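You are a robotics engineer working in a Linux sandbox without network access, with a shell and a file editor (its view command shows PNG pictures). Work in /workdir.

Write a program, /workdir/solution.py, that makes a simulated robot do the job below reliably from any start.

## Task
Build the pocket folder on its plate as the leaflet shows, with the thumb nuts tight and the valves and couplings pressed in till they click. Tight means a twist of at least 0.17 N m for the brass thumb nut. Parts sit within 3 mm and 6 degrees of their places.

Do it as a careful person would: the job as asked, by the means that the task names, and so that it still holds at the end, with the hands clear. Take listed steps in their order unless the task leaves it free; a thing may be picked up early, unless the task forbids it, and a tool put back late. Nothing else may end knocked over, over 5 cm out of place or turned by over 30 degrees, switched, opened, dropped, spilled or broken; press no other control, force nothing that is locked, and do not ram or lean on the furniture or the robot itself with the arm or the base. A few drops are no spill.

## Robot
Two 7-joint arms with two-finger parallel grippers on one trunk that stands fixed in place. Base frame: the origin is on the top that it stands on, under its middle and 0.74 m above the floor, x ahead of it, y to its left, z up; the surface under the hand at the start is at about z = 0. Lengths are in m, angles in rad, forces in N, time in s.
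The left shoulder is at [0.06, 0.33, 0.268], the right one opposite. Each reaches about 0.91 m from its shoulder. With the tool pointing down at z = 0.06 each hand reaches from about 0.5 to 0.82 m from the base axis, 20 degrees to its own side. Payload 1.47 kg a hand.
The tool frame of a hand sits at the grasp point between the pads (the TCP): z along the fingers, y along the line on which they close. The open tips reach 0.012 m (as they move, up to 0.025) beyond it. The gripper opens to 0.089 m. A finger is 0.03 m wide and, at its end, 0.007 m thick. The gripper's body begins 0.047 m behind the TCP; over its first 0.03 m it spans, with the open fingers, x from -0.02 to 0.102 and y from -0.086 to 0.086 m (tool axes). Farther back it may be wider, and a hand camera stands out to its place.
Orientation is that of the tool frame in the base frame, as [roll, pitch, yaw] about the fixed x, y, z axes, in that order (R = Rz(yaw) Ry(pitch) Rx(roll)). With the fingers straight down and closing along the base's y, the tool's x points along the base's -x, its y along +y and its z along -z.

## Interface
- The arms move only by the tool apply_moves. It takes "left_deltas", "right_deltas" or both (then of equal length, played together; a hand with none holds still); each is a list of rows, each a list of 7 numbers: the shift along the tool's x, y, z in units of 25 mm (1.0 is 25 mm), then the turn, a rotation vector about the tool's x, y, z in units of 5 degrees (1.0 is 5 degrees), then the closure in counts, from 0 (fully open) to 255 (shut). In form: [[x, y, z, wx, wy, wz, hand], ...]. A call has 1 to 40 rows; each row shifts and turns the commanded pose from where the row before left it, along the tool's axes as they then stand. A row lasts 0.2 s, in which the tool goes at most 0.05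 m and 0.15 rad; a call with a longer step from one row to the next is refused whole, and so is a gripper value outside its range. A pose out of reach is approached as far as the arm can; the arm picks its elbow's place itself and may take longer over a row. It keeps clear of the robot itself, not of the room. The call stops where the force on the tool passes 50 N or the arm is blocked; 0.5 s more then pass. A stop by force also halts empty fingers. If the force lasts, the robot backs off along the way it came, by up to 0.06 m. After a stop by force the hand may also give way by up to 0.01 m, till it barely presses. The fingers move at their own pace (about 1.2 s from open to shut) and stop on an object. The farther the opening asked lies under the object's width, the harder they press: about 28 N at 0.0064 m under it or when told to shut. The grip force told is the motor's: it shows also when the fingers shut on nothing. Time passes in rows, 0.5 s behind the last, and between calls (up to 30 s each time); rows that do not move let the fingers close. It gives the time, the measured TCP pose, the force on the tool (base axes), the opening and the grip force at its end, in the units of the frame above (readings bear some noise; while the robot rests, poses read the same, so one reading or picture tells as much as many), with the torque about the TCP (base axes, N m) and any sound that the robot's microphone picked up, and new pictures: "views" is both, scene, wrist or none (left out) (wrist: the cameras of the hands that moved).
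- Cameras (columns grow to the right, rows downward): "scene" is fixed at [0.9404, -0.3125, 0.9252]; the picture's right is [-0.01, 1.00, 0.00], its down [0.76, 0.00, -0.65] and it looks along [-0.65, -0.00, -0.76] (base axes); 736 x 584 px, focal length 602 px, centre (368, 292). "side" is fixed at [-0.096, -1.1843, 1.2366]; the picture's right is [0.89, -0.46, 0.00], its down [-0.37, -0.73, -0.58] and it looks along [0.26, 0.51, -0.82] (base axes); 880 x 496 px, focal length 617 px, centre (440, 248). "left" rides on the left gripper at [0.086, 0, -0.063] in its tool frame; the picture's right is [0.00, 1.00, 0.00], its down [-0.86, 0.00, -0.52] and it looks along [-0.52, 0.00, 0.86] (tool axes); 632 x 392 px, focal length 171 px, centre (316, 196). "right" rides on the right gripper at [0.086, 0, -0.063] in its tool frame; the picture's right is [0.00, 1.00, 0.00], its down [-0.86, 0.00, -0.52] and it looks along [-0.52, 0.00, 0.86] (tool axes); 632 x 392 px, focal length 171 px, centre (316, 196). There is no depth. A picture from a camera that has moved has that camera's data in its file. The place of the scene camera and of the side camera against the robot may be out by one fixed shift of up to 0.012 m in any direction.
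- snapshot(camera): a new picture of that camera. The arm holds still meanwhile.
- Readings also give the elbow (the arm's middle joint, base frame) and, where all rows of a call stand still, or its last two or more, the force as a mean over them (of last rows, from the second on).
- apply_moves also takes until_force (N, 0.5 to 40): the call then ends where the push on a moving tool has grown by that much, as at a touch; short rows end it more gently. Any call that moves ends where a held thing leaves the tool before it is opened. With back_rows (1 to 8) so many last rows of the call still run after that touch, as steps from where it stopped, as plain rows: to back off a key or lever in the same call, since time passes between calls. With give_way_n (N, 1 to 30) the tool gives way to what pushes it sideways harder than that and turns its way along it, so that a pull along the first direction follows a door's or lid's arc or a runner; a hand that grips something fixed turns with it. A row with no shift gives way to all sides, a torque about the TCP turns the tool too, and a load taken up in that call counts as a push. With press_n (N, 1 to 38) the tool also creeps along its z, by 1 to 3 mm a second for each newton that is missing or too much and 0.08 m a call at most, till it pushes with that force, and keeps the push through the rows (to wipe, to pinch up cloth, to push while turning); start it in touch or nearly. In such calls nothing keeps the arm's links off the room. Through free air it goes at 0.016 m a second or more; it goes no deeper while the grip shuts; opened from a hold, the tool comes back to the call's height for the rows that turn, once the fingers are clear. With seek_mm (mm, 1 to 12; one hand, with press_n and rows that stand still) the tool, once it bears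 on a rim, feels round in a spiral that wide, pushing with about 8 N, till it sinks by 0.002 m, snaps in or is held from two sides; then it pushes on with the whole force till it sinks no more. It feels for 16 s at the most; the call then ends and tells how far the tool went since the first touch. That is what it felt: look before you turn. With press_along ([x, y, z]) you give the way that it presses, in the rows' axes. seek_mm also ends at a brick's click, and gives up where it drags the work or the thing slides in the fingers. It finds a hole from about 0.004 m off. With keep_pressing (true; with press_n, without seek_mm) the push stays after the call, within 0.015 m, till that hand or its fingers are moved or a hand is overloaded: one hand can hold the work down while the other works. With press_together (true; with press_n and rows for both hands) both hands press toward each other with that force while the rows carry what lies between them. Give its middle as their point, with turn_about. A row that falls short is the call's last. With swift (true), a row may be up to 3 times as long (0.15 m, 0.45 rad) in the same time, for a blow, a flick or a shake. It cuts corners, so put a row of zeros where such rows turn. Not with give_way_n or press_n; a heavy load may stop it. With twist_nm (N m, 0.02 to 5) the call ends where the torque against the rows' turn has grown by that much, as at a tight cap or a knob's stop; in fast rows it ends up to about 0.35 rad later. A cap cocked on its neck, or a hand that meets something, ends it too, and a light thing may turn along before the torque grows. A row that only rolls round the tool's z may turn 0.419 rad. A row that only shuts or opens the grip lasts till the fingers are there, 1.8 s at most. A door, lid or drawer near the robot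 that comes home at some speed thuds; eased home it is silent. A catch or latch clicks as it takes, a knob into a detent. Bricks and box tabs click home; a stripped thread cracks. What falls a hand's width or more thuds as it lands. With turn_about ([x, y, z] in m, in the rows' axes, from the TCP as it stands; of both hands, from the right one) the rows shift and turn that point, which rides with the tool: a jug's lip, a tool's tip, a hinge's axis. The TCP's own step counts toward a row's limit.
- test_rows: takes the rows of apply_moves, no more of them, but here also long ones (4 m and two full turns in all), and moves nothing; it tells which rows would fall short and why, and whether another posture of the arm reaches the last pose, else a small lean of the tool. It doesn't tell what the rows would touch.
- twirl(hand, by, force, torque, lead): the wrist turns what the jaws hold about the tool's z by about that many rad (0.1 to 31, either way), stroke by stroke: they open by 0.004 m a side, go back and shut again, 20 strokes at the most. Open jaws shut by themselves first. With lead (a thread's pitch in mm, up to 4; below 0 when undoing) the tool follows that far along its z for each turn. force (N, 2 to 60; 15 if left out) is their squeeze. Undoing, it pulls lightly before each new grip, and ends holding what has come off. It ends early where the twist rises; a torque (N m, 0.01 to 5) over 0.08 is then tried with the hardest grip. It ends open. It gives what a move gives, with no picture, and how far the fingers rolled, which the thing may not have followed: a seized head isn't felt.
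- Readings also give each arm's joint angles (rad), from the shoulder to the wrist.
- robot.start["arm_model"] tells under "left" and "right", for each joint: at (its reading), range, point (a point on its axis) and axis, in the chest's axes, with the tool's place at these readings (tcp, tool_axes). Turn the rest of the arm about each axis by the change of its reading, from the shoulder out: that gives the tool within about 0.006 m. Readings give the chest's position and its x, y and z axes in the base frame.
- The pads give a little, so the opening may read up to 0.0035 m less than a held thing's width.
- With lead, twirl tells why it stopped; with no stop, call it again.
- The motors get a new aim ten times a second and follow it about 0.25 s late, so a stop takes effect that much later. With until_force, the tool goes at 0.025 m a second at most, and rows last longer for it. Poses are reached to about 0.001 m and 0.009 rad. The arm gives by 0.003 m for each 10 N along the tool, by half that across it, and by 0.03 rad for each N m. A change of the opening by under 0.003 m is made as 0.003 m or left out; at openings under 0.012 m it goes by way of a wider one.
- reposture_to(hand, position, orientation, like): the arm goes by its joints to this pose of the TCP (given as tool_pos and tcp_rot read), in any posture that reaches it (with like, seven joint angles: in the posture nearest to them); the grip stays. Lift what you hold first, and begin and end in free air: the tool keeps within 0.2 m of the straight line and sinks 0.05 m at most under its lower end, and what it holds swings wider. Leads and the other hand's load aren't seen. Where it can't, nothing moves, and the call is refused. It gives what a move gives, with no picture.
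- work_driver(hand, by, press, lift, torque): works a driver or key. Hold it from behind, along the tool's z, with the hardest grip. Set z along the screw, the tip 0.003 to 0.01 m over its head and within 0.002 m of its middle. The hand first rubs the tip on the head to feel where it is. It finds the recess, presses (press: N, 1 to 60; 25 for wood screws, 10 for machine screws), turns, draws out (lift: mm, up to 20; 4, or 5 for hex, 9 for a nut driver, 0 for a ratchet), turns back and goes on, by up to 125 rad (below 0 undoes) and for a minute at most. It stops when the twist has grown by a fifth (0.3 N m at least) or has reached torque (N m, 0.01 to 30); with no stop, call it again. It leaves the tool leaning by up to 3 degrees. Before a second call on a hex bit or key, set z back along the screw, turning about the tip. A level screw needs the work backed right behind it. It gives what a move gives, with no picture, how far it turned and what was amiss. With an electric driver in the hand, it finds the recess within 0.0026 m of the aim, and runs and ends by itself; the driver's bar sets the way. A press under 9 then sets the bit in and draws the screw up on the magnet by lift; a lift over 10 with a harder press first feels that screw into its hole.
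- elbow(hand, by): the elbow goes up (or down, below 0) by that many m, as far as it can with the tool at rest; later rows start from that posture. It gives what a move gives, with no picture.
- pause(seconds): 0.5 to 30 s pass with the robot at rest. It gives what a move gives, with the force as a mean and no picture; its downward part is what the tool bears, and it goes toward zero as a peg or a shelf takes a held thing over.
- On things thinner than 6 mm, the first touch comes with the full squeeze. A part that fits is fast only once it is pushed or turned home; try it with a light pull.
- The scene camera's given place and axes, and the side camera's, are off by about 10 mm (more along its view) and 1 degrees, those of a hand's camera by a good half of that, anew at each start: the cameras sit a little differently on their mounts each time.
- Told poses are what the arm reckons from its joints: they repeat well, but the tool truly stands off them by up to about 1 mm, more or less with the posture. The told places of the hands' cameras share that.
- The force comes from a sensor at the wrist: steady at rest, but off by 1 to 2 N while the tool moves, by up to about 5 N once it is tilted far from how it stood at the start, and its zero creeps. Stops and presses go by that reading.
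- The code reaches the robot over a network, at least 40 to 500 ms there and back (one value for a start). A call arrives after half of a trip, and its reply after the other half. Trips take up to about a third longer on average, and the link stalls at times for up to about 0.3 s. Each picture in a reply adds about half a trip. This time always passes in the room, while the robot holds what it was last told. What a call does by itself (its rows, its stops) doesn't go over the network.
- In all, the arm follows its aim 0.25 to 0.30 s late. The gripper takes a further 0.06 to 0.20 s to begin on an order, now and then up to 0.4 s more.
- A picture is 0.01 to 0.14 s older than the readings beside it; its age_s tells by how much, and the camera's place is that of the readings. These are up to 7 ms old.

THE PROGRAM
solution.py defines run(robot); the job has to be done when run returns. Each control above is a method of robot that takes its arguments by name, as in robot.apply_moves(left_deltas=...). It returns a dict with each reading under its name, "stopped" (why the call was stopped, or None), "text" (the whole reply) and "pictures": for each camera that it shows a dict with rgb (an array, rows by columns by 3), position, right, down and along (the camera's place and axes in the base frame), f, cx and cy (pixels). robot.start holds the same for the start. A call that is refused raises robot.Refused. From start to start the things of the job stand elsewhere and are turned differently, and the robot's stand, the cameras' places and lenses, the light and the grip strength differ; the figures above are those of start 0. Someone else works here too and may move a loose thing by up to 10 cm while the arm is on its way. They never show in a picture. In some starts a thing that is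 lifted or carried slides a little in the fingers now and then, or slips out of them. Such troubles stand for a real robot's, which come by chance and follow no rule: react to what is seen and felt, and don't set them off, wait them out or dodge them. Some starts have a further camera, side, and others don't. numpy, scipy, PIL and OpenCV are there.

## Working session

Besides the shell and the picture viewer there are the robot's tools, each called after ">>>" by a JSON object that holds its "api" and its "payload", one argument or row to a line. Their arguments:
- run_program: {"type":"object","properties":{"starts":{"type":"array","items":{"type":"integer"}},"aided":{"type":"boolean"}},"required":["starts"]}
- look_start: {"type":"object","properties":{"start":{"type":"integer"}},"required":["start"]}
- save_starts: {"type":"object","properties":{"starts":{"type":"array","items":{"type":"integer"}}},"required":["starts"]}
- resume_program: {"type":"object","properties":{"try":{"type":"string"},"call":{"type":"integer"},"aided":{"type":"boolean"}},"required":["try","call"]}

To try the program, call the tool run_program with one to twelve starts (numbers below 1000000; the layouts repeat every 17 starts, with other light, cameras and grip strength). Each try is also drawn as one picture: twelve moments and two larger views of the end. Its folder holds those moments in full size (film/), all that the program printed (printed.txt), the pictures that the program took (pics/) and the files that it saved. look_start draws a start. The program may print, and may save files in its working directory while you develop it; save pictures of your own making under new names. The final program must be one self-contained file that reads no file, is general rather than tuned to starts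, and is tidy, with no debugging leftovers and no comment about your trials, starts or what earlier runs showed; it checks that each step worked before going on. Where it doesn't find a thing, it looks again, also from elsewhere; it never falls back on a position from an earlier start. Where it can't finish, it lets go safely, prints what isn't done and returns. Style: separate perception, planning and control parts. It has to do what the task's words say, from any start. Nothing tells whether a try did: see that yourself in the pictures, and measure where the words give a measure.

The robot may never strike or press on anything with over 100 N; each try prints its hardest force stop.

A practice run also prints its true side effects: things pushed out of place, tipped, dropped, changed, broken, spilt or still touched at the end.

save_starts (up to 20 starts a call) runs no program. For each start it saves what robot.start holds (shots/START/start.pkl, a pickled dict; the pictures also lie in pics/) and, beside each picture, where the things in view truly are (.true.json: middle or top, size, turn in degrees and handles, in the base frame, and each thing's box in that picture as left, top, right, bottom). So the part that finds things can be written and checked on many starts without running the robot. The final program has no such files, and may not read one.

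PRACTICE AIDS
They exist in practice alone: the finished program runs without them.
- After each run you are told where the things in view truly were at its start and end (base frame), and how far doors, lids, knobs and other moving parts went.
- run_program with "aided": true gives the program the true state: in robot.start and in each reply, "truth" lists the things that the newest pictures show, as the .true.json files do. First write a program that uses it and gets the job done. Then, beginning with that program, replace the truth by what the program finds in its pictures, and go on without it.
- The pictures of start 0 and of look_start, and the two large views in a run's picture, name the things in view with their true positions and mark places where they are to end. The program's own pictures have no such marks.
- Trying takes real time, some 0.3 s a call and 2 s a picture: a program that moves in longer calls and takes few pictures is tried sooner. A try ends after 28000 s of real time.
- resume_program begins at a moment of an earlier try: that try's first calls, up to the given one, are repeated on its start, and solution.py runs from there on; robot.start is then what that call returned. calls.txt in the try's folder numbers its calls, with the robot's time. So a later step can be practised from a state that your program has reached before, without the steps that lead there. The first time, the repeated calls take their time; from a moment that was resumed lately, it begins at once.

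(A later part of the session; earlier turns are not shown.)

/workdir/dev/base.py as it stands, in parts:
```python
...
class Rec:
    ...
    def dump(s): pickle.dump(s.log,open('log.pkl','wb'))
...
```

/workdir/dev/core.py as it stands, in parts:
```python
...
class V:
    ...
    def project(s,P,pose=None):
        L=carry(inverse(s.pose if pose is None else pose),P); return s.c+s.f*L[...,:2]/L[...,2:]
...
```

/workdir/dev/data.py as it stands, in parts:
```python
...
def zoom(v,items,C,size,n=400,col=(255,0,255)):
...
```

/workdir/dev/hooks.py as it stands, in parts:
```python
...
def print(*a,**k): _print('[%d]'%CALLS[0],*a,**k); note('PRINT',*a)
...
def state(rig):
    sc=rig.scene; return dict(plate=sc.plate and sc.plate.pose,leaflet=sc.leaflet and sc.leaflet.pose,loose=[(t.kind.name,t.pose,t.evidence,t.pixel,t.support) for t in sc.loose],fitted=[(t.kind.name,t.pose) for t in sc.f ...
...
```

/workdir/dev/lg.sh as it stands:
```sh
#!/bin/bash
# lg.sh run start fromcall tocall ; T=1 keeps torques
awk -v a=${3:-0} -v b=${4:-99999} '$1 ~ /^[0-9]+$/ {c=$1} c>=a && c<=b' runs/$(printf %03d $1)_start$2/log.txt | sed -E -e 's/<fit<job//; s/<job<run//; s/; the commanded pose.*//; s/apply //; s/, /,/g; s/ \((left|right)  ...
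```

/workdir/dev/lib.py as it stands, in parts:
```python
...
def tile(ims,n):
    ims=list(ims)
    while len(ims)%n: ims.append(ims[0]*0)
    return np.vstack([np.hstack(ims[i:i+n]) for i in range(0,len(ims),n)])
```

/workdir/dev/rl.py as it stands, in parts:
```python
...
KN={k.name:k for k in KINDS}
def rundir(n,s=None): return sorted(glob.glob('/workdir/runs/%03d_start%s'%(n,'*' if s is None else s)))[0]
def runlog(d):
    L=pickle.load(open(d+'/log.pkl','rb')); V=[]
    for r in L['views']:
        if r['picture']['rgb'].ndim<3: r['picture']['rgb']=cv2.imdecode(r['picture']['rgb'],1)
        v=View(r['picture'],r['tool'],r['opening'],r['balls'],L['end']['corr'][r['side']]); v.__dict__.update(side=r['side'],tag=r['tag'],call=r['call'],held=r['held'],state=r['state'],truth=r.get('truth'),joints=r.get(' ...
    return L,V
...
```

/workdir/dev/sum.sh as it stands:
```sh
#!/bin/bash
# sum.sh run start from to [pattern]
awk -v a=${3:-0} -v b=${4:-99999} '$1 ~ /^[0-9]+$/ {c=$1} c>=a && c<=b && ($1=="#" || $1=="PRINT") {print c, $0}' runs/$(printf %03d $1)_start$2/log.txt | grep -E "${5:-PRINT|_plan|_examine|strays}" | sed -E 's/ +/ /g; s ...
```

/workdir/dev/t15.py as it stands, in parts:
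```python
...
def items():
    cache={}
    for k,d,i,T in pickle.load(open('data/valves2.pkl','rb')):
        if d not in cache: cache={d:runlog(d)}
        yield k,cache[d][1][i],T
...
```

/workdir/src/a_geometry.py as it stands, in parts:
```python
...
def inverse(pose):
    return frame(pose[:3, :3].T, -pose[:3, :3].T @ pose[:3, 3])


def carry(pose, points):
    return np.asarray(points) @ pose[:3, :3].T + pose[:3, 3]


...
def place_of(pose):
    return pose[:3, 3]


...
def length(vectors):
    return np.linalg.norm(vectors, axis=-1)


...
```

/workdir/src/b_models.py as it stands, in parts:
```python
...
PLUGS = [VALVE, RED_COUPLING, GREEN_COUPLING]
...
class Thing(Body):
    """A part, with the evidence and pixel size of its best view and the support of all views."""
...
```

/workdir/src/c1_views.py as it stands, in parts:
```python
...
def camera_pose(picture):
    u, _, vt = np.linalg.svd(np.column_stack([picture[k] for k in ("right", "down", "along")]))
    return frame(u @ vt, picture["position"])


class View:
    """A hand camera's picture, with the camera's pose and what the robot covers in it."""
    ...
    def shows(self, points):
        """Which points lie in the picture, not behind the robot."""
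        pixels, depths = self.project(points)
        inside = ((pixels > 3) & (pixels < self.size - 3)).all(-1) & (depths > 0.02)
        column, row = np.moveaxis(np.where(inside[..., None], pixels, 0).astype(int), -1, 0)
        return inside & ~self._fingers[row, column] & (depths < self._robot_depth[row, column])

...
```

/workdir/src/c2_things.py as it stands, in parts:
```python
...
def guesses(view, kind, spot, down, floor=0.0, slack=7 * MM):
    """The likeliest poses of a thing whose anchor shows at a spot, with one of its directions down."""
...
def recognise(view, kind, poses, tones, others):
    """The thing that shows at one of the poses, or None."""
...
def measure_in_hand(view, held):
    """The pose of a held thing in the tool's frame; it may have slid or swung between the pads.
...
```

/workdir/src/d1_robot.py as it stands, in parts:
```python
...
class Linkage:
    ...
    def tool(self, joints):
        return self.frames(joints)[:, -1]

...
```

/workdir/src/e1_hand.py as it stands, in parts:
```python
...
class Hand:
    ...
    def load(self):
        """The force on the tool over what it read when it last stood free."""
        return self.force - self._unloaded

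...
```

>>> {"api": "run_program", "payload": {
  "starts": [97,98,99,100,101,95]
}}

```text
start 97: the program ran to its end; ended at 2139 s after 1167 calls; force stops 1, the hardest at 50 N; side effects: none; picture: runs/037_start97/film.png
truly, at the start (base frame, m): pocket template middle [0.435, 0.56, 0.013], turned -38.0 degrees; long folding bar middle [0.018, 0.512, 0.014], turned -80.0 degrees; air cylinder middle [0.327, -0.171, 0.015], turned -8.0 degrees; short folding bar middle [0.246, 0.696, 0.014], turned 145.0 degrees; air cylinder middle [0.096, 0.0, 0.015], turned 9.0 degrees; short folding bar middle [0.119, 0.491, 0.014], turned 173.0 degrees; air cylinder middle [0.285, -0.065, 0.015], turned 86.0 degrees; long folding bar middle [0.529, 0.782, 0.014], turned 144.0 degrees; air cylinder middle [0.246, -0.181, 0.015], turned 40.0 degrees; air manifold middle [0.311, 0.815, 0.011], turned 65.0 degrees; brass thumb nut middle [0.397, -0.114, 0.007], turned 96.0 degrees; throttle valve middle [0.517, 0.058, 0.007], turned 57.0 degrees; brass thumb nut middle [0.106, 0.24, 0.007], turned 129.0 degrees; throttle valve middle [0.467, -0.125, 0.007], turned -38.0 degrees; brass thumb nut middle [0.176, -0.012, 0.007], turned -116.0 degrees; throttle valve middle [0.208, 0.03, 0.007], turned -143.0 degrees
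truly, at the end (base frame, m): pocket template middle [0.343, 0.3, 0.027], turned -90.0 degrees; long folding bar middle [0.357, 0.219, 0.028], turned 177.0 degrees; air cylinder middle [0.24, 0.245, 0.029], turned 117.0 degrees; short folding bar middle [0.274, 0.338, 0.028], turned 64.0 degrees; air cylinder middle [0.355, 0.181, 0.029], turned 177.0 degrees; short folding bar middle [0.274, 0.261, 0.028], turned 117.0 degrees; air cylinder middle [0.355, 0.42, 0.029], turned 3.0 degrees; long folding bar middle [0.358, 0.381, 0.028], turned 3.0 degrees; air cylinder middle [0.239, 0.355, 0.029], turned 63.0 degrees; air manifold middle [0.448, 0.301, 0.025], turned -90.0 degrees; brass thumb nut middle [0.212, 0.231, 0.051], turned -125.0 degrees; throttle valve middle [0.355, 0.184, 0.052], turned 31.0 degrees; brass thumb nut middle [0.354, 0.15, 0.051], turned 149.0 degrees; throttle valve middle [0.355, 0.416, 0.051], turned -85.0 degrees; brass thumb nut middle [0.354, 0.45, 0.051], turned 1.0 degrees; throttle valve middle [0.242, 0.353, 0.051], turned -54.0 degrees
[307] cylinder: it has been laid down and must be looked at anew
[1078] green coupling: it has slid too far in the fingers
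[1150] The folder is built.
[1150] fitted 20, clock 2139 cpu 132 real 2212 views 110

start 98: the program ran to its end; ended at 2501 s after 1239 calls; force stops 0; side effects: none; picture: runs/037_start98/film.png
truly, at the start (base frame, m): pocket template middle [0.444, 0.46, 0.013], turned -86.0 degrees; long folding bar middle [0.031, 0.156, 0.014], turned 75.0 degrees; air cylinder middle [0.284, -0.212, 0.015], turned -16.0 degrees; short folding bar middle [0.283, 0.392, 0.014], turned 54.0 degrees; air cylinder middle [0.504, -0.413, 0.015], turned 111.0 degrees; short folding bar middle [0.266, 0.494, 0.014], turned -119.0 degrees; air cylinder middle [0.575, -0.248, 0.015], turned -114.0 degrees; long folding bar middle [0.464, 0.342, 0.014], turned -162.0 degrees; air cylinder middle [0.334, -0.321, 0.015], turned -87.0 degrees; air manifold middle [0.298, 0.628, 0.011], turned 170.0 degrees; brass thumb nut middle [0.125, 0.213, 0.007], turned -132.0 degrees; throttle valve middle [0.116, -0.22, 0.007], turned -119.0 degrees; brass thumb nut middle [0.301, -0.473, 0.007], turned -10.0 degrees; throttle valve middle [0.107, -0.084, 0.007], turned 8.0 degrees; brass thumb nut middle [0.221, -0.275, 0.007], turned -75.0 degrees; throttle valve middle [0.185, -0.426, 0.007], turned -102.0 degrees
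truly, at the end (base frame, m): pocket template middle [0.345, 0.101, 0.027], turned -90.0 degrees; long folding bar middle [0.359, 0.019, 0.028], turned 177.0 degrees; air cylinder middle [0.357, -0.02, 0.029], turned 177.0 degrees; short folding bar middle [0.275, 0.062, 0.028], turned 117.0 degrees; air cylinder middle [0.356, 0.22, 0.029], turned 2.0 degrees; short folding bar middle [0.274, 0.138, 0.028], turned 64.0 degrees; air cylinder middle [0.24, 0.156, 0.029], turned 63.0 degrees; long folding bar middle [0.357, 0.181, 0.028], turned 3.0 degrees; air cylinder middle [0.24, 0.045, 0.029], turned 117.0 degrees; air manifold middle [0.449, 0.1, 0.025], turned -90.0 degrees; brass thumb nut middle [0.354, -0.05, 0.051], turned 118.0 degrees; throttle valve middle [0.357, -0.017, 0.052], turned 70.0 degrees; brass thumb nut middle [0.212, 0.031, 0.051], turned -143.0 degrees; throttle valve middle [0.242, 0.046, 0.051], turned -1.0 degrees; brass thumb nut middle [0.354, 0.25, 0.051], turned 109.0 degrees; throttle valve middle [0.356, 0.217, 0.051], turned -82.0 degrees
[190] long bar: the long bar slipped out of the fingers
[254] short bar: the short bar slipped out of the fingers
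[686] thumb nut: the thumb nut slipped out of the fingers
[1010] valve: it has been laid down and must be looked at anew
[1055] manifold: the manifold slipped out of the fingers
[1090] red coupling: it lies otherwise than it seemed
[1236] The folder is built.
[1236] fitted 20, clock 2500 cpu 172 real 2477 views 126

start 99: the program ran to its end; ended at 2371 s after 1140 calls; force stops 0; side effects: none; picture: runs/037_start99/film.png
truly, at the start (base frame, m): pocket template middle [0.369, 0.479, 0.013], turned -4.0 degrees; long folding bar middle [0.261, 0.725, 0.014], turned -14.0 degrees; air cylinder middle [0.035, -0.142, 0.015], turned -31.0 degrees; short folding bar middle [0.377, 0.622, 0.014], turned -177.0 degrees; air cylinder middle [0.321, -0.119, 0.015], turned -170.0 degrees; short folding bar middle [0.231, 0.575, 0.014], turned -32.0 degrees; air cylinder middle [0.229, -0.117, 0.015], turned -140.0 degrees; long folding bar middle [0.089, 0.53, 0.014], turned -157.0 degrees; air cylinder middle [0.609, -0.071, 0.015], turned -159.0 degrees; air manifold middle [0.489, 0.608, 0.011], turned 8.0 degrees; brass thumb nut middle [0.133, 0.251, 0.007], turned -101.0 degrees; throttle valve middle [0.137, -0.082, 0.007], turned 127.0 degrees; brass thumb nut middle [0.124, -0.229, 0.007], turned 9.0 degrees; throttle valve middle [0.349, -0.23, 0.007], turned -141.0 degrees; brass thumb nut middle [0.295, -0.293, 0.007], turned 143.0 degrees; throttle valve middle [0.28, -0.044, 0.007], turned -68.0 degrees
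truly, at the end (base frame, m): pocket template middle [0.345, 0.2, 0.027], turned -90.0 degrees; long folding bar middle [0.358, 0.281, 0.028], turned 3.0 degrees; air cylinder middle [0.355, 0.08, 0.029], turned 177.0 degrees; short folding bar middle [0.274, 0.238, 0.028], turned 64.0 degrees; air cylinder middle [0.24, 0.255, 0.029], turned 64.0 degrees; short folding bar middle [0.274, 0.161, 0.028], turned 117.0 degrees; air cylinder middle [0.355, 0.32, 0.029], turned 3.0 degrees; long folding bar middle [0.357, 0.119, 0.028], turned 177.0 degrees; air cylinder middle [0.24, 0.145, 0.029], turned 117.0 degrees; air manifold middle [0.449, 0.2, 0.025], turned -90.0 degrees; brass thumb nut middle [0.354, 0.05, 0.051], turned -21.0 degrees; throttle valve middle [0.355, 0.083, 0.051], turned 58.0 degrees; brass thumb nut middle [0.212, 0.131, 0.051], turned -150.0 degrees; throttle valve middle [0.242, 0.254, 0.051], turned 5.0 degrees; brass thumb nut middle [0.354, 0.35, 0.051], turned -153.0 degrees; throttle valve middle [0.356, 0.317, 0.051], turned -24.0 degrees
[124] template: the template slipped out of the fingers
[170] long bar: the long bar slipped out of the fingers
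[240] short bar: the short bar slipped out of the fingers
[859] valve: it doesn't lie where it was seen
[1070] green coupling: the green coupling slipped out of the fingers
[1138] The folder is built.
[1138] fitted 20, clock 2371 cpu 172 real 2349 views 119

start 100: the program ran to its end; ended at 2862 s after 1617 calls; force stops 0; side effects: none; picture: runs/037_start100/film.png
truly, at the start (base frame, m): pocket template middle [0.411, 0.444, 0.013], turned 31.0 degrees; long folding bar middle [0.238, 0.421, 0.014], turned -168.0 degrees; air cylinder middle [0.08, 0.089, 0.015], turned 140.0 degrees; short folding bar middle [0.151, 0.529, 0.014], turned 82.0 degrees; air cylinder middle [0.104, -0.057, 0.015], turned -82.0 degrees; short folding bar middle [0.419, 0.624, 0.014], turned 180.0 degrees; air cylinder middle [0.289, -0.209, 0.015], turned -9.0 degrees; long folding bar middle [0.237, 0.654, 0.014], turned -110.0 degrees; air cylinder middle [0.46, -0.295, 0.015], turned 42.0 degrees; air manifold middle [0.422, 0.571, 0.011], turned 3.0 degrees; brass thumb nut middle [0.207, -0.068, 0.007], turned -136.0 degrees; throttle valve middle [0.326, -0.094, 0.007], turned 113.0 degrees; brass thumb nut middle [0.376, -0.094, 0.007], turned -22.0 degrees; throttle valve middle [0.531, -0.157, 0.007], turned -54.0 degrees; brass thumb nut middle [0.257, -0.295, 0.007], turned 98.0 degrees; throttle valve middle [0.352, -0.159, 0.007], turned 88.0 degrees
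truly, at the end (base frame, m): pocket template middle [0.344, 0.149, 0.027], turned -89.0 degrees; long folding bar middle [0.358, 0.069, 0.028], turned 177.0 degrees; air cylinder middle [0.356, 0.031, 0.029], turned 177.0 degrees; short folding bar middle [0.274, 0.112, 0.028], turned 117.0 degrees; air cylinder middle [0.239, 0.094, 0.029], turned 116.0 degrees; short folding bar middle [0.274, 0.188, 0.028], turned 64.0 degrees; air cylinder middle [0.356, 0.27, 0.029], turned 3.0 degrees; long folding bar middle [0.358, 0.231, 0.028], turned 3.0 degrees; air cylinder middle [0.24, 0.206, 0.029], turned 63.0 degrees; air manifold middle [0.449, 0.15, 0.025], turned -90.0 degrees; brass thumb nut middle [0.354, 0.3, 0.051], turned -106.0 degrees; throttle valve middle [0.356, 0.267, 0.051], turned -99.0 degrees; brass thumb nut middle [0.354, 0.0, 0.051], turned 13.0 degrees; throttle valve middle [0.241, 0.095, 0.051], turned 32.0 degrees; brass thumb nut middle [0.212, 0.081, 0.051], turned 122.0 degrees; throttle valve middle [0.242, 0.204, 0.052], turned 19.0 degrees
[105] long bar: the long bar slipped out of the fingers
[292] thumb nut: the thumb nut slipped out of the fingers
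[509] thumb nut: the thumb nut slipped out of the fingers
[535] thumb nut: the thumb nut slipped out of the fingers
[568] thumb nut: it has been laid down and must be looked at anew
[585] thumb nut: the thumb nut slipped out of the fingers
[772] thumb nut: the fingers shut to 26.0 mm, not 23.5 mm
[972] thumb nut: it has been laid down and must be looked at anew
[1359] valve: the left hand met something on its way
[1369] valve: the left hand met something on its way
[1450] red coupling: the red coupling slipped out of the fingers
[1614] The folder is built.
[1614] fitted 20, clock 2862 cpu 292 real 2804 views 236

start 101: the program ran to its end; ended at 1953 s after 1088 calls; force stops 0; side effects: none; picture: runs/037_start101/film.png
truly, at the start (base frame, m): pocket template middle [0.445, 0.446, 0.013], turned 93.0 degrees; long folding bar middle [0.173, 0.436, 0.014], turned 17.0 degrees; air cylinder middle [0.02, -0.115, 0.015], turned -90.0 degrees; short folding bar middle [0.262, 0.664, 0.014], turned -18.0 degrees; air cylinder middle [0.245, -0.156, 0.015], turned 94.0 degrees; short folding bar middle [0.091, 0.153, 0.014], turned 162.0 degrees; air cylinder middle [0.097, 0.054, 0.015], turned -147.0 degrees; long folding bar middle [0.293, 0.439, 0.014], turned -18.0 degrees; air cylinder middle [0.255, -0.335, 0.015], turned -51.0 degrees; air manifold middle [0.419, 0.624, 0.011], turned -59.0 degrees; brass thumb nut middle [0.152, -0.127, 0.007], turned 22.0 degrees; throttle valve middle [0.401, -0.302, 0.007], turned 162.0 degrees; brass thumb nut middle [0.375, -0.155, 0.007], turned 7.0 degrees; throttle valve middle [0.363, -0.235, 0.007], turned 154.0 degrees; brass thumb nut middle [0.29, -0.098, 0.007], turned -38.0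 degrees; throttle valve middle [0.22, -0.244, 0.007], turned -166.0 degrees
truly, at the end (base frame, m): pocket template middle [0.344, 0.149, 0.027], turned -90.0 degrees; long folding bar middle [0.357, 0.069, 0.028], turned 177.0 degrees; air cylinder middle [0.24, 0.094, 0.029], turned 116.0 degrees; short folding bar middle [0.274, 0.111, 0.028], turned 117.0 degrees; air cylinder middle [0.356, 0.269, 0.029], turned 3.0 degrees; short folding bar middle [0.274, 0.188, 0.028], turned 64.0 degrees; air cylinder middle [0.355, 0.031, 0.029], turned 177.0 degrees; long folding bar middle [0.358, 0.231, 0.028], turned 3.0 degrees; air cylinder middle [0.24, 0.206, 0.029], turned 64.0 degrees; air manifold middle [0.45, 0.15, 0.025], turned -90.0 degrees; brass thumb nut middle [0.212, 0.219, 0.051], turned 169.0 degrees; throttle valve middle [0.242, 0.095, 0.051], turned 27.0 degrees; brass thumb nut middle [0.212, 0.081, 0.051], turned 88.0 degrees; throttle valve middle [0.242, 0.204, 0.051], turned -71.0 degrees; brass thumb nut middle [0.354, 0.3, 0.051], turned -9.0 degrees; throttle valve middle [0.356, 0.267, 0.051], turned -97.0 degrees
[235] cylinder: it lies otherwise than it seemed
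[827] valve: the left hand met something on its way
[1078] The folder is built.
[1078] fitted 20, clock 1953 cpu 132 real 1997 views 100

start 95: the program ran to its end; ended at 2342 s after 1355 calls; force stops 2, the hardest at 83 N; side effects: none; picture: runs/037_start95/film.png
truly, at the start (base frame, m): pocket template middle [0.466, 0.436, 0.013], turned 157.0 degrees; long folding bar middle [0.263, 0.385, 0.014], turned -53.0 degrees; air cylinder middle [0.354, -0.361, 0.015], turned -177.0 degrees; short folding bar middle [0.339, 0.599, 0.014], turned 114.0 degrees; air cylinder middle [0.054, -0.12, 0.015], turned -132.0 degrees; short folding bar middle [0.027, 0.142, 0.014], turned -23.0 degrees; air cylinder middle [0.105, -0.202, 0.015], turned 76.0 degrees; long folding bar middle [0.125, 0.462, 0.014], turned -143.0 degrees; air cylinder middle [0.228, -0.264, 0.015], turned -153.0 degrees; air manifold middle [0.24, 0.573, 0.011], turned 121.0 degrees; brass thumb nut middle [0.47, -0.036, 0.007], turned -164.0 degrees; throttle valve middle [0.474, -0.16, 0.007], turned 40.0 degrees; brass thumb nut middle [0.238, -0.129, 0.007], turned 3.0 degrees; throttle valve middle [0.375, -0.096, 0.007], turned -178.0 degrees; brass thumb nut middle [0.471, -0.091, 0.007], turned 174.0 degrees; throttle valve middle [0.175, -0.41, 0.007], turned -66.0 degrees
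truly, at the end (base frame, m): pocket template middle [0.295, 0.101, 0.027], turned -90.0 degrees; long folding bar middle [0.308, 0.181, 0.028], turned 3.0 degrees; air cylinder middle [0.306, 0.22, 0.029], turned 3.0 degrees; short folding bar middle [0.224, 0.061, 0.028], turned 117.0 degrees; air cylinder middle [0.189, 0.156, 0.029], turned 64.0 degrees; short folding bar middle [0.224, 0.138, 0.028], turned 64.0 degrees; air cylinder middle [0.306, -0.02, 0.029], turned 177.0 degrees; long folding bar middle [0.308, 0.019, 0.028], turned 177.0 degrees; air cylinder middle [0.19, 0.044, 0.029], turned 116.0 degrees; air manifold middle [0.399, 0.101, 0.025], turned -90.0 degrees; brass thumb nut middle [0.304, -0.05, 0.051], turned 168.0 degrees; throttle valve middle [0.193, 0.045, 0.051], turned 8.0 degrees; brass thumb nut middle [0.162, 0.169, 0.051], turned -170.0 degrees; throttle valve middle [0.307, -0.017, 0.051], turned 58.0 degrees; brass thumb nut middle [0.162, 0.031, 0.051], turned -160.0 degrees; throttle valve middle [0.191, 0.155, 0.051], turned -35.0 degrees
[127] long bar: it doesn't lie where it was seen
[831] valve: it has been laid down and must be looked at anew
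[1046] red coupling: the left hand fell short of its goal
[1344] Stopped: a green coupling stands in its hole but doesn't click.
[1346] Not done: the green coupling.
[1346] fitted 20, clock 2342 cpu 142 real 2555 views 107
```

```bash
cd /workdir && W=150 dev/sum.sh 37 95 1030 1346 "PRINT|_plan|_find_hole|measure_|push|_lower" | head -60; grep -n "force on the tool passed\|50 N\|stop" runs/037_start95/log.txt | cut -c1-300 | head; grep -n "force on the tool passed\|50 N" runs/037_start97/log.txt | cut -c1-300
```

```text
1043 measure_in_hand ev .52 (was .44) moved [7.8 .3 2. -43.8 . 174.5]
1046 PRINT red coupling: the left hand fell short of its goal
1051 measure_in_hand ev .49 (was .49) moved [-.4 -.1 -.1 . -.1 -.1]
1053 _lower height .1 off [-.1 . .4 -.1 -.1 .1]
1063 _plan RELAY down [1. -. -.] red coupling left c0.5 tilt0 op12 at [.445 .449 .009] cpu 3.8
1075 measure_in_hand ev .66 (was .60) moved [.4 .2 . . .8 .]
1077 _lower height -.2 off [.2 .6 -.1 -.1 -.1 -.]
1081 _plan red coupling right c7.5 tilt58 op12 at [.441 .44 .009]
1098 measure_in_hand ev .57 (was .44) moved [-.5 .3 -.7 -.1 .1 .]
1098 measure_seated ev .79 [-.4 .8 .1 . . -.2]
1101 _lower height 9.3 off [.4 . 9.3 .1 .2 .]
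1107 push False height .7
1107 _find_hole True off [.1 -. 7.9 .4 -.1 .]
1124 push False height -.8
1149 push True height -.4
1151 _plan RELAY down [1. -. -.] green coupling left c1.0 tilt0 op12 at [.308 -.223 .009] cpu 5.3
1169 measure_in_hand ev .68 (was .66) moved [-.5 -.4 . . .5 -.]
1171 _lower height .2 off [-.2 -.5 -.1 -.1 -.1 -.1]
1178 _plan green coupling left c5.9 tilt58 op12 at [.43 .44 .009] cpu 1.2
1192 measure_in_hand ev .37 (was .34) moved [-.3 . -.5 .1 . -.]
1192 measure_seated ev .86 [.3 -.9 .1 . . .1]
1195 _lower height 9.5 off [-.5 -.2 9.5 . -. .1]
1199 push False height 2.1
1201 _lower height 11.9 off [-1. 1.3 11.9 .1 .2 -.2]
1205 push False height 4.7
1207 _lower height 12.0 off [.6 -1.6 12. .2 .1 .1]
1211 push False height 4.8
1213 _lower height 11.9 off [1.4 .8 11.9 . .3 -.1]
1217 push False height 4.7
1219 _lower height 9.3 off [-1.2 .1 9.3 -.1 -. .2]
1223 push False height 1.3
1223 _find_hole True off [-.7 .8 8.4 .1 .2 .1]
1234 push False height 2.6
1253 push False height 8.7
1278 push False height 8.5
1297 push False height 8.6
1323 push False height 8.6
1342 push False height 8.6
1344 PRINT Stopped: a green coupling stands in its hole but doesn't click.
1346 PRINT Not done: the green coupling.
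1346 PRINT fitted 20, clock 2342 cpu 142 real 2555 views 107
103:94 208s l apply touch<_lower<_find_pins [303.4 100.8  48.4] F [0.0, 0.3, -2.6] T [-0.04, -0.07, -0.02] w 0.0221 stopped in row 8 (left hand): the force on the tool changed by as much as was asked; the commanded pose now lies on the row's line, as far along as the tool got
139:118 244s l apply touch<_lower<_find_pins [308.2 183.3  43.5] F [-0.7, 0.2, -0.2] T [-0.02, 0.09, 0.02] w 0.0221 stopped in row 8 (left hand): the force on the tool changed by as much as was asked; the commanded pose now lies on the row's line, as far along as the tool got
193:154 302s l apply touch<_lower<_find_pins [309.   15.8  43.8] F [0.5, 0.2, 0.3] T [-0.02, 0.08, -0.01] w 0.0221 stopped in row 8 (left hand): the force on the tool changed by as much as was asked; the commanded pose now lies on the row's line, as far along as the tool got
226:177 341s r apply touch<_lower<_find_pins [221.7 139.7  43.9] F [-0.1, 0.3, 0.0] T [0.02, -0.02, -0.02] w 0.0221 stopped in row 8 (right hand): the force on the tool changed by as much as was asked; the commanded pose now lies on the row's line, as far along as the tool got
256:197 374s l apply touch<_lower<_find_pins [222.   59.7  43.7] F [0.4, 0.3, 0.4] T [-0.02, 0.02, 0.0] w 0.0221 stopped in row 8 (left hand): the force on the tool changed by as much as was asked; the commanded pose now lies on the row's line, as far along as the tool got
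325:244 457s l apply touch<_lower<_find_pins [176. 162.  50.] F [0.0, 0.1, -0.8] T [-0.01, -0.01, -0.01] w 0.0299 stopped in row 21 (left hand): the force on the tool changed by as much as was asked; the commanded pose now lies on the row's line, as far along as the tool got
356:265 491s l apply touch<_lower<_find_pins [187.5  42.3  79.3] F [-0.2, 0.2, 0.8] T [-0.01, 0.05, -0.02] w 0.0299 stopped in row 9 (left hand): the force on the tool changed by as much as was asked; the commanded pose now lies on the row's line, as far along as the tool got
358:266 497s l apply feel_round<_find_pins<_install [187.1  42.6  48.5] F [0.1, 0.4, 0.9] T [0.03, 0.02, 0.0] w 0.0299 the left tool went since the first touch: [-0.0005, 0.0, -0.0304] stopped in row 5 (left hand): it sank and bears again, or is held from two sides; the commanded pose is now the mea
389:287 528s l apply touch<_lower<_find_pins [305.5 -48.1  90.6] F [0.4, -0.4, 0.7] T [-0.04, 0.03, 0.0] w 0.0299 stopped in row 5 (left hand): the force on the tool changed by as much as was asked; the commanded pose now lies on the row's line, as far along as the tool got
391:288 535s l apply feel_round<_find_pins<_install [304.6 -46.3  48. ] F [0.2, 0.3, 1.1] T [-0.03, 0.04, 0.0] w 0.0299 the left tool went since the first touch: [-0.001, 0.0021, -0.0422] stopped in row 5 (left hand): it sank and bears again, or is held from two sides; the commanded pose is now the 
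1148:914 1746s r apply push<_press_home<_plug_in [241.  245.2  83.6] F [1.0, 1.0, -0.1] T [-0.07, 0.16, -0.02] w 0.0108 heard: snap stopped in row 3 (right hand): the force on the tool passed its limit at 50 N (the readings are from after the stop); the commanded pose is now the measured one
```

```bash
cd /workdir && T=1 W=135 dev/lg.sh 37 95 1219 1280 | sed -E 's/<_press_home<_plug_in//; s/<_plug_in//' | grep -v repos; grep -n "passed its limit" runs/037_start95/log.txt | cut -c1-220
```

```text
1219 2162s l touch<_lower<_find_hole [399.5 60.4 74.7] F [-0.2,-0.7,1.6] T [-0.04,-0.02,-0.03] w 0.0177 stopped in row 5: touch
 # _lower height 9.3 off [-1.2 0.1 9.3 -0.1 -0. 0.2]
1220 2164s l push<_find_hole [399.3 60.1 74.6] F [0.8,0.5,3.9] T [0.09,0.03,0.01] w 0.0177
1221 2165s l push<_find_hole [399.3 60.1 74.5] F [0.2,-0.1,8.0] T [0.11,0.04,0.0] w 0.0177
1222 2166s l push<_find_hole [399.5 60.5 73.8] F [-1.5,-0.5,11.6] T [0.19,0.06,0.03] w 0.0177
1223 2167s l push<_find_hole [398.9 60.9 73.9] F [0.0,-1.1,1.2] T [0.01,-0.02,-0.02] w 0.0177
 # push False height 1.3
 # _find_hole True off [-0.7 0.8 8.4 0.1 0.2 0.1]
1224 2169s l push [399.4 60.8 73.9] F [-0.9,-0.1,7.1] T [0.1,0.01,-0.01] w 0.0177
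1225 2170s l push [399.7 60.9 73.7] F [-0.8,-0.2,8.7] T [0.19,0.03,0.0] w 0.0177
1226 2171s l push [399.6 60.8 73.5] F [0.1,0.1,12.3] T [0.25,0.0,-0.02] w 0.0177
1227 2172s l push [399.2 60.9 73.4] F [1.8,0.4,11.4] T [0.2,0.01,-0.03] w 0.0177
1228 2174s l push [399.1 60.6 73.1] F [-1.0,0.8,17.4] T [0.37,0.03,0.0] w 0.0177
1229 2175s l push [399. 60.1 72.5] F [-0.3,0.5,19.6] T [0.39,-0.01,-0.02] w 0.0177
1230 2176s l push [399.1 60.1 72.4] F [-0.5,-0.7,21.6] T [0.36,0.01,-0.05] w 0.0177
1231 2177s l push [399.1 60.1 72. ] F [-1.2,-2.4,23.4] T [0.43,0.04,0.0] w 0.0177
1232 2179s l push [399.2 60.5 71.2] F [-0.5,-2.9,24.9] T [0.42,0.01,0.0] w 0.0177
1233 2180s l push [399.1 60.8 70. ] F [0.7,-4.1,25.4] T [0.45,0.02,0.01] w 0.0177
1234 2181s l push [399.1 60.9 69.5] F [-0.3,-0.7,1.1] T [0.01,-0.01,-0.01] w 0.0177
 # push False height 2.6
1235 2183s l set_opening<let_go<_leave [399.1 60.9 69.5] F [0.0,-0.7,1.2] T [0.0,0.01,0.01] w 0.0248
1236 2184s l _leave [399.1 61.4 115.1] F [-0.1,-0.9,1.1] T [0.03,0.01,-0.01] w 0.0248
1237 2185s l set_opening [399.2 61.4 115. ] F [-0.2,-0.9,1.2] T [0.03,-0.02,-0.02] w 0.032
1239 2188s l reach<arrive<_press_home [399.8 80.6 126.1] F [0.0,0.0,0.8] T [0.0,0.0,0.01] w 0.032
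1240 2191s l reach [400. 80.6 87.7] F [-0.3,0.0,0.8] T [0.0,-0.03,0.01] w 0.032
1241 2192s l set_opening<shut_on<_press_home [401.2 79. 90.9] F [0.1,-0.3,7.5] T [-0.04,0.0,0.02] w 0.008
1242 2194s l push [401.3 79.2 90.9] F [-2.1,0.2,13.6] T [0.06,0.14,0.01] w 0.008
1243 2195s l push [401.5 78.5 90.7] F [-1.2,0.6,14.8] T [0.03,0.13,0.01] w 0.008
1244 2196s l push [401.2 78. 90.5] F [-2.6,-0.2,17.6] T [0.02,0.14,0.01] w 0.008
1245 2197s l push [401.4 78. 90.5] F [-4.0,0.1,22.7] T [0.09,0.25,0.02] w 0.008
1246 2199s l push [401.2 78.2 90.5] F [-3.1,-1.0,24.1] T [0.02,0.19,0.0] w 0.008
1247 2200s l push [401.1 78.1 90.5] F [-2.7,-0.5,28.5] T [0.0,0.19,0.03] w 0.008
1248 2201s l push [401. 78.3 90.4] F [-1.1,-2.1,29.7] T [-0.05,0.09,0.03] w 0.008
1249 2202s l push [401.4 78.8 90.4] F [-1.6,-0.2,35.0] T [0.01,0.13,0.05] w 0.008
1250 2204s l push [401. 78.7 90.6] F [-0.9,0.2,37.1] T [0.03,0.12,0.01] w 0.008
1251 2205s l push [400.9 78.5 90.5] F [0.4,1.1,41.6] T [0.08,0.07,-0.08] w 0.008
1252 2206s l push [400.5 78.5 90.5] F [0.9,2.3,44.0] T [0.14,0.04,0.03] w 0.008
1253 2207s l push [399.8 78.8 90.5] F [-0.9,0.2,8.5] T [0.01,0.04,0.0] w 0.008
 # push False height 8.7
1254 2209s l set_opening [399.5 78.7 90.4] F [-0.1,0.0,0.7] T [0.0,-0.01,0.01] w 0.0315
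1255 2211s l _press_home [398.2 81.3 122.4] F [-0.1,0.0,0.6] T [0.0,-0.01,0.01] w 0.0315
1257 2215s l reach<arrive<_press_home [399.8 80.7 126.2] F [-0.2,0.1,0.8] T [-0.01,-0.03,0.01] w 0.0315
1258 2217s l reach [399.7 80.7 87.7] F [-0.2,0.3,0.8] T [-0.04,-0.03,0.01] w 0.0315
1259 2219s l set_opening<shut_on<_press_home [399.6 80.6 87.7] F [-0.2,0.2,0.9] T [-0.05,-0.01,0.01] w 0.0179
1260 2220s l shut_on [399.6 80.6 87.7] F [-0.1,0.1,0.8] T [-0.06,-0.03,0.02] w 0.0179
1261 2222s l set_opening [399.6 80.6 87.7] F [-0.2,0.2,1.0] T [-0.02,-0.03,0.02] w 0.0315
1262 2223s l reach [399.4 80.5 93.2] F [-0.3,0.1,0.6] T [-0.02,-0.03,0.0] w 0.0315
1263 2225s l set_opening<shut_on<_press_home [399.4 80.4 93.1] F [-0.1,0.1,0.7] T [-0.04,-0.01,0.01] w 0.008
1264 2226s l push [399.6 80.3 93.1] F [-1.2,1.1,3.9] T [-0.04,0.02,0.01] w 0.008
1265 2227s l push [400.5 80.5 92.8] F [-1.5,1.5,8.8] T [0.09,0.01,0.0] w 0.008
1266 2228s l push [400.3 80.7 92.7] F [-0.5,2.7,10.2] T [0.03,-0.02,0.02] w 0.008
1267 2230s l push [400.3 80.3 92.5] F [-0.1,2.1,13.2] T [0.03,-0.07,0.03] w 0.008
1268 2231s l push [400.2 80.3 92.1] F [0.7,1.7,14.9] T [0.02,-0.06,0.02] w 0.008
1269 2232s l push [400. 80.5 91.8] F [0.6,0.9,19.1] T [0.01,-0.03,0.01] w 0.008
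1270 2233s l push [399.8 80.8 91.4] F [-0.2,0.0,20.2] T [0.02,-0.02,0.01] w 0.008
1271 2235s l push [399.7 81.1 90.5] F [-0.6,0.0,21.2] T [0.01,0.01,0.0] w 0.008
1272 2236s l push [399.8 80.9 90.4] F [-1.5,2.2,27.5] T [0.08,0.02,0.0] w 0.008
1273 2237s l push [399.7 80.8 90.4] F [-1.6,1.5,29.1] T [0.08,0.02,-0.01] w 0.008
1274 2238s l push [399.8 81.2 90.4] F [-2.6,1.8,34.3] T [0.09,0.08,0.07] w 0.008
1275 2240s l push [399.7 81.1 90.3] F [-2.5,0.9,36.3] T [0.05,0.06,0.03] w 0.008
1276 2241s l push [399.4 81. 90.3] F [-0.8,-0.7,37.3] T [-0.01,0.02,0.05] w 0.008
1277 2242s l push [399.6 81.1 90.3] F [-1.6,-1.3,42.1] T [0.0,0.03,0.03] w 0.008
1278 2243s l push [399.6 81.1 90.3] F [-0.5,0.1,1.7] T [0.02,0.01,0.0] w 0.008
 # push False height 8.5
1279 2245s l set_opening [399.6 81.1 90.2] F [-0.3,-0.1,0.7] T [0.01,-0.04,0.01] w 0.0315
1280 2246s l _press_home [399.8 80.7 126.7] F [-0.3,0.1,0.6] T [0.0,-0.05,0.01] w 0.0315
948:758 1427s r apply push<_press_home<_plug_in [306.1 218.   84.6] F [-0.3, 0.3, 1.4] T [-0.01, -0.06, -0.01] w 0.0108 heard: snap stopped in row 3 (right hand): the force on the tool passed its limit at 50 N (the readi
1644:1329 2318s l apply set_opening<shut_on<_press_home [400.5  77.7  91.7] F [-0.5, 0.8, 3.5] T [0.04, -0.02, 0.01] w 0.008 stopped in row 1 (left hand): the force on the tool passed its limit at 83 N (the readings are 
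```

```bash
cd /workdir && cat > dev/t46.py <<'E'
exec(open('/workdir/dev/rl.py').read())
L,V=runlog(rundir(int(sys.argv[1]),int(sys.argv[2]))); ims=[]
for v in V:
    if v.call in map(int,sys.argv[3:]):
        if v.held:
            k=KN[v.held[0]]; T=v.tool@v.held[1]; c=carry(T,k.shape.middle); items=[(k.shape,T)]
        else:
            ts=[(KN[n].shape,T) for n,T,*r in v.state['loose']]; items=[min(ts,key=lambda t:length(place_of(t[1])-place_of(v.tool)))]; c=carry(items[0][1],items[0][0].middle)
        ims+=[zoom(v,[],c,0.07,400),zoom(v,items,c,0.07,400)]
cv2.imwrite('/tmp/m.png',tile(ims,4)[...,::-1])
E
OMP_NUM_THREADS=1 python dev/t46.py 37 95 $(grep snap runs/037_start95/log.txt | awk '($1>1025&&$1<1044)||($1>1178&&$1<1193){print $1}'); grep snap runs/037_start95/log.txt | awk '$1>1000' | cut -c1-60 | tr '\n' ';'
```

```text
1007 1821s l apply push<_press_home<_plug_in [306.7 -16.7  8;1015 snap left _go_to<_take<fit view 87;1023 snap left _line_up<_install<fit view 88;1028 snap left _verify<_install<fit view 89;1033 snap left _go_to<_take<fit view 90;1043 snap left _line_up<_lay_down<fit view 91;1051 snap left _line_up<_lay_down<_put_away view 92;1056 snap left _lay_down<_put_away<clear_hands view 93;1060 snap left look<look_at<look_round view 94;1063 snap left look<look_at<inspect view 95;1067 snap left _go_to<_take<fit view 96;1075 snap left _line_up<_lay_down<fit view 97;1080 snap left _lay_down<fit<run view 98;1089 snap right _go_to<_take<fit view 99;1098 snap right _line_up<_install<fit view 100;1148 2047s r apply push<_press_home<_plug_in [399.7 121.2  8;1160 snap left _go_to<_take<fit view 101;1169 snap left _line_up<_lay_down<fit view 102;1174 snap left _lay_down<fit<run view 103;1178 snap left look<look_at<inspect view 104;1183 snap left _go_to<_take<fit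 view 105;1192 snap left _line_up<_install<fit view 106;
```

View /tmp/m.png

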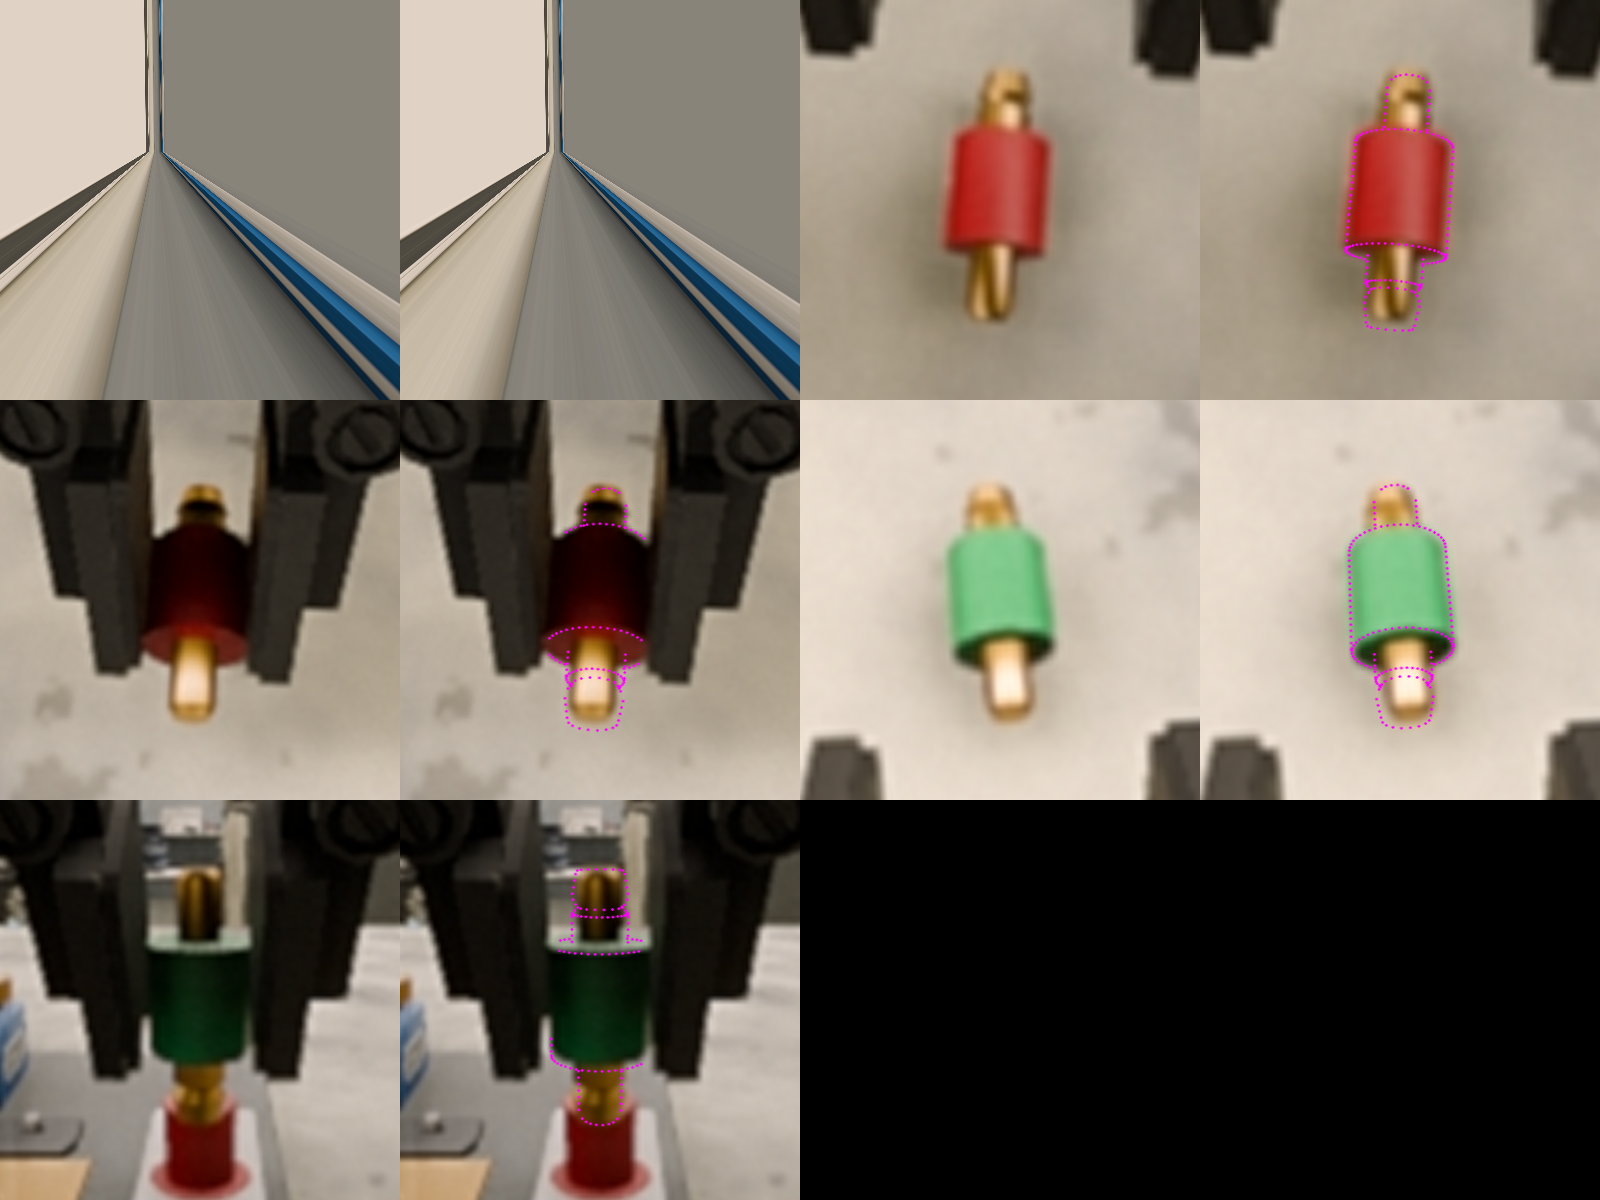

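```bash
cd /workdir && grep -n "def _valve" -A22 src/b_models.py; grep -h "shut_on<_press_home" runs/03[2-7]*/log.txt | grep -o "w 0.0[0-9]*" | sort | uniq -c | tr -s ' \n' ' '; grep -n "def inspect" -A28 src/e2_rig.py; cat > dev/t47.py <<'E'
exec(open('/workdir/dev/rl.py').read())
out=[]
for d in sorted(glob.glob('/workdir/runs/0*')):
    if not os.path.exists(d+'/log.pkl') or int(d.split('/')[-1][:3])<18: continue
    try: L=pickle.load(open(d+'/log.pkl','rb'))
    except Exception as e: continue
    for r in L['views']:
        if 'state' not in r: continue
        cam=camera_pose(r['picture']); items=[(n,T,False) for n,T,*x in r['state']['loose'] if n in KN and KN[n] in PLUGS]
        if r['held'] and KN.get(r['held'][0]) in PLUGS: items.append((r['held'][0],r['tool']@r['held'][1],True))
        items=[i for i in items if 0.03<carry(inverse(cam),place_of(i[1]))[2]<0.9e-3*171]
        if not items: continue
        r['picture']['rgb']=cv2.imdecode(r['picture']['rgb'],1); v=View(r['picture'],r['tool'],r['opening'],r['balls'],L['end']['corr'][r['side']])
        for n,T,held in items:
            k=KN[n]
            if not v.shows(carry(T,k.anchor)[None])[0] and not held: continue
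            if held: T=v.tool@measure_in_hand(v,Thing(k,inverse(v.tool)@T))[1]
            else:
                t=recognise(v,k,guesses(v,k,carry(T,k.anchor),k.down),k.tones,[])
                if not t: continue
                T=t.pose
            px=v.project(carry(T,k.anchor))[0].astype(int); lo=np.maximum(px-70,0); p=dict(r['picture']); p['rgb']=p['rgb'][lo[1]:lo[1]+140,lo[0]:lo[0]+140].copy(); p['cx']-=lo[0]; p['cy']-=lo[1]
            out.append(dict(run=d[-11:],call=r['call'],n=n,T=T,held=held,args=(p,r['tool'],r['opening'],r['balls'],L['end']['corr'][r['side']]),white=v.white))
pickle.dump(out,open('/workdir/data/plugs.pkl','wb')); print(len(out),sum('coup' in o['n'] for o in out),sum('coup' in o['n'] and o['held'] for o in out))
E
OMP_NUM_THREADS=1 python dev/t47.py
```

```text
126:def _valve():
127-    shape = Shape().lathe([(1.5, -11), (2.4, -9.5)], corners=12, rims=(0, None), weight=0.3)
128-    shape.lathe([(2.4, -9.5), (2.4, 0)], corners=12, rims=(None, None))
129-    shape.lathe([(7, 0), (7, 15.7)], rims=(0.5, 0.5))
130-    return shape.lathe([(5.4, 15.7), (5.4, 24)], rims=(None, 0.3), weight=0.7).done()
131-
132-
133-def _coupling():
134-    shape = Shape(1.2).lathe([(8.7, 0), (8.7, 19.8)], corners=24, rims=(0.3, 0.3))
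135-    profile = [(3, -12.2), (3.85, -11.2), (3.85, 0), (4.8, 19.8), (4.8, 25.2), (3.9, 26.3), (4.8, 28),
136-               (4, 32.4)]
137-    for i, rims in ((0, (0, None)), (1, (None, None)), (3, (None, 0.5)), (4, (None, 0.5)),
138-                    (5, (None, None)), (6, (None, 0))):
139-        shape.lathe(profile[i:i + 2], corners=16, rims=rims)
140-    return shape.done()
141-
142-
143-def _manifold():
144-    shape = Shape(2).prism(rounded(-62, 62, -15, 15, 3), 0, 22, rims=(0, 1), weight=0.6)
145-    for x, radius in ((-20, 4.4), (20, 4.4), (-48, 3.5), (48, 5)):
146-        hole = circle(radius, (x, 0), 16)
147-        shape.mark(hole, 22).mark(hole, 0, at=UNDERSIDE)
148-    return shape.mark(circle(12.45, (-20, 0), 32), 22).mark(circle(12.45, (20, 0), 32), 22).done()
 5 w 0.008 8 w 0.0099 3 w 0.01 6 w 0.0101 2 w 0.0107 9 w 0.0108 5 w 0.0109 5 w 0.0179 119:    def inspect(self, thing):
120-        """Looks at a thing from as close by as the fingers allow."""
121-        view = self.look_at(thing.middle, 0.115, tilts=self.CLOSE_TILTS, overhead=True) \
122-            or self.look_at(thing.middle, 0.19)
123-        if view:
124-            self.scene.observe(view)
125-        thing.inspected = True
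126-        if not self.scene.is_sure(thing):
127-            self.scene.forget(thing)
128-
129-    def find_fixtures(self):
130-        """Finds the plate and the leaflet from high up, and calibrates both cameras on the plate."""
131-        for hand in self.hands.values():
132-            self.lift(hand, 0.36)
133-        self.planner.parked = self.postures
134-        plate, view = self._locate_plate()
135-        self.scene.plate = Body(PLATE, plate)
136-        self.planner.choose_parking()
137-        side = self.planner.nearer_side(place_of(plate))
138-        leaflet = self._locate_leaflet(side, plate, view)
139-        self.scene.leaflet = Body(LEAFLET, leaflet @ shift((-0.02, 0, 0)))
140-        self.planner.floor = PARTS_HEIGHT
141-        views = self._calibrate(side, plate_is_known=False)
142-        leaflet = self.scene.plate.pose @ inverse(plate) @ leaflet
143-        self.scene.leaflet.pose = refine_leaflet(views, leaflet)
144-        views += self._calibrate(OTHER[side], plate_is_known=True)
145-        for view in views:
146-            self.scene.observe(view)
147-Traceback (most recent call last):
  File "/workdir/dev/t47.py", line 13, in <module>
    r['picture']['rgb']=cv2.imdecode(r['picture']['rgb'],1); v=View(r['picture'],r['tool'],r['opening'],r['balls'],L['end']['corr'][r['side']])
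                        ~~~~~~~~~~~~^^^^^^^^^^^^^^^^^^^^^^^
cv2.error: OpenCV(4.12.0) /io/opencv/modules/imgcodecs/src/loadsave.cpp:1268: error: (-215:Assertion failed) buf.checkVector(1, CV_8U) > 0 in function 'imdecode_'
```

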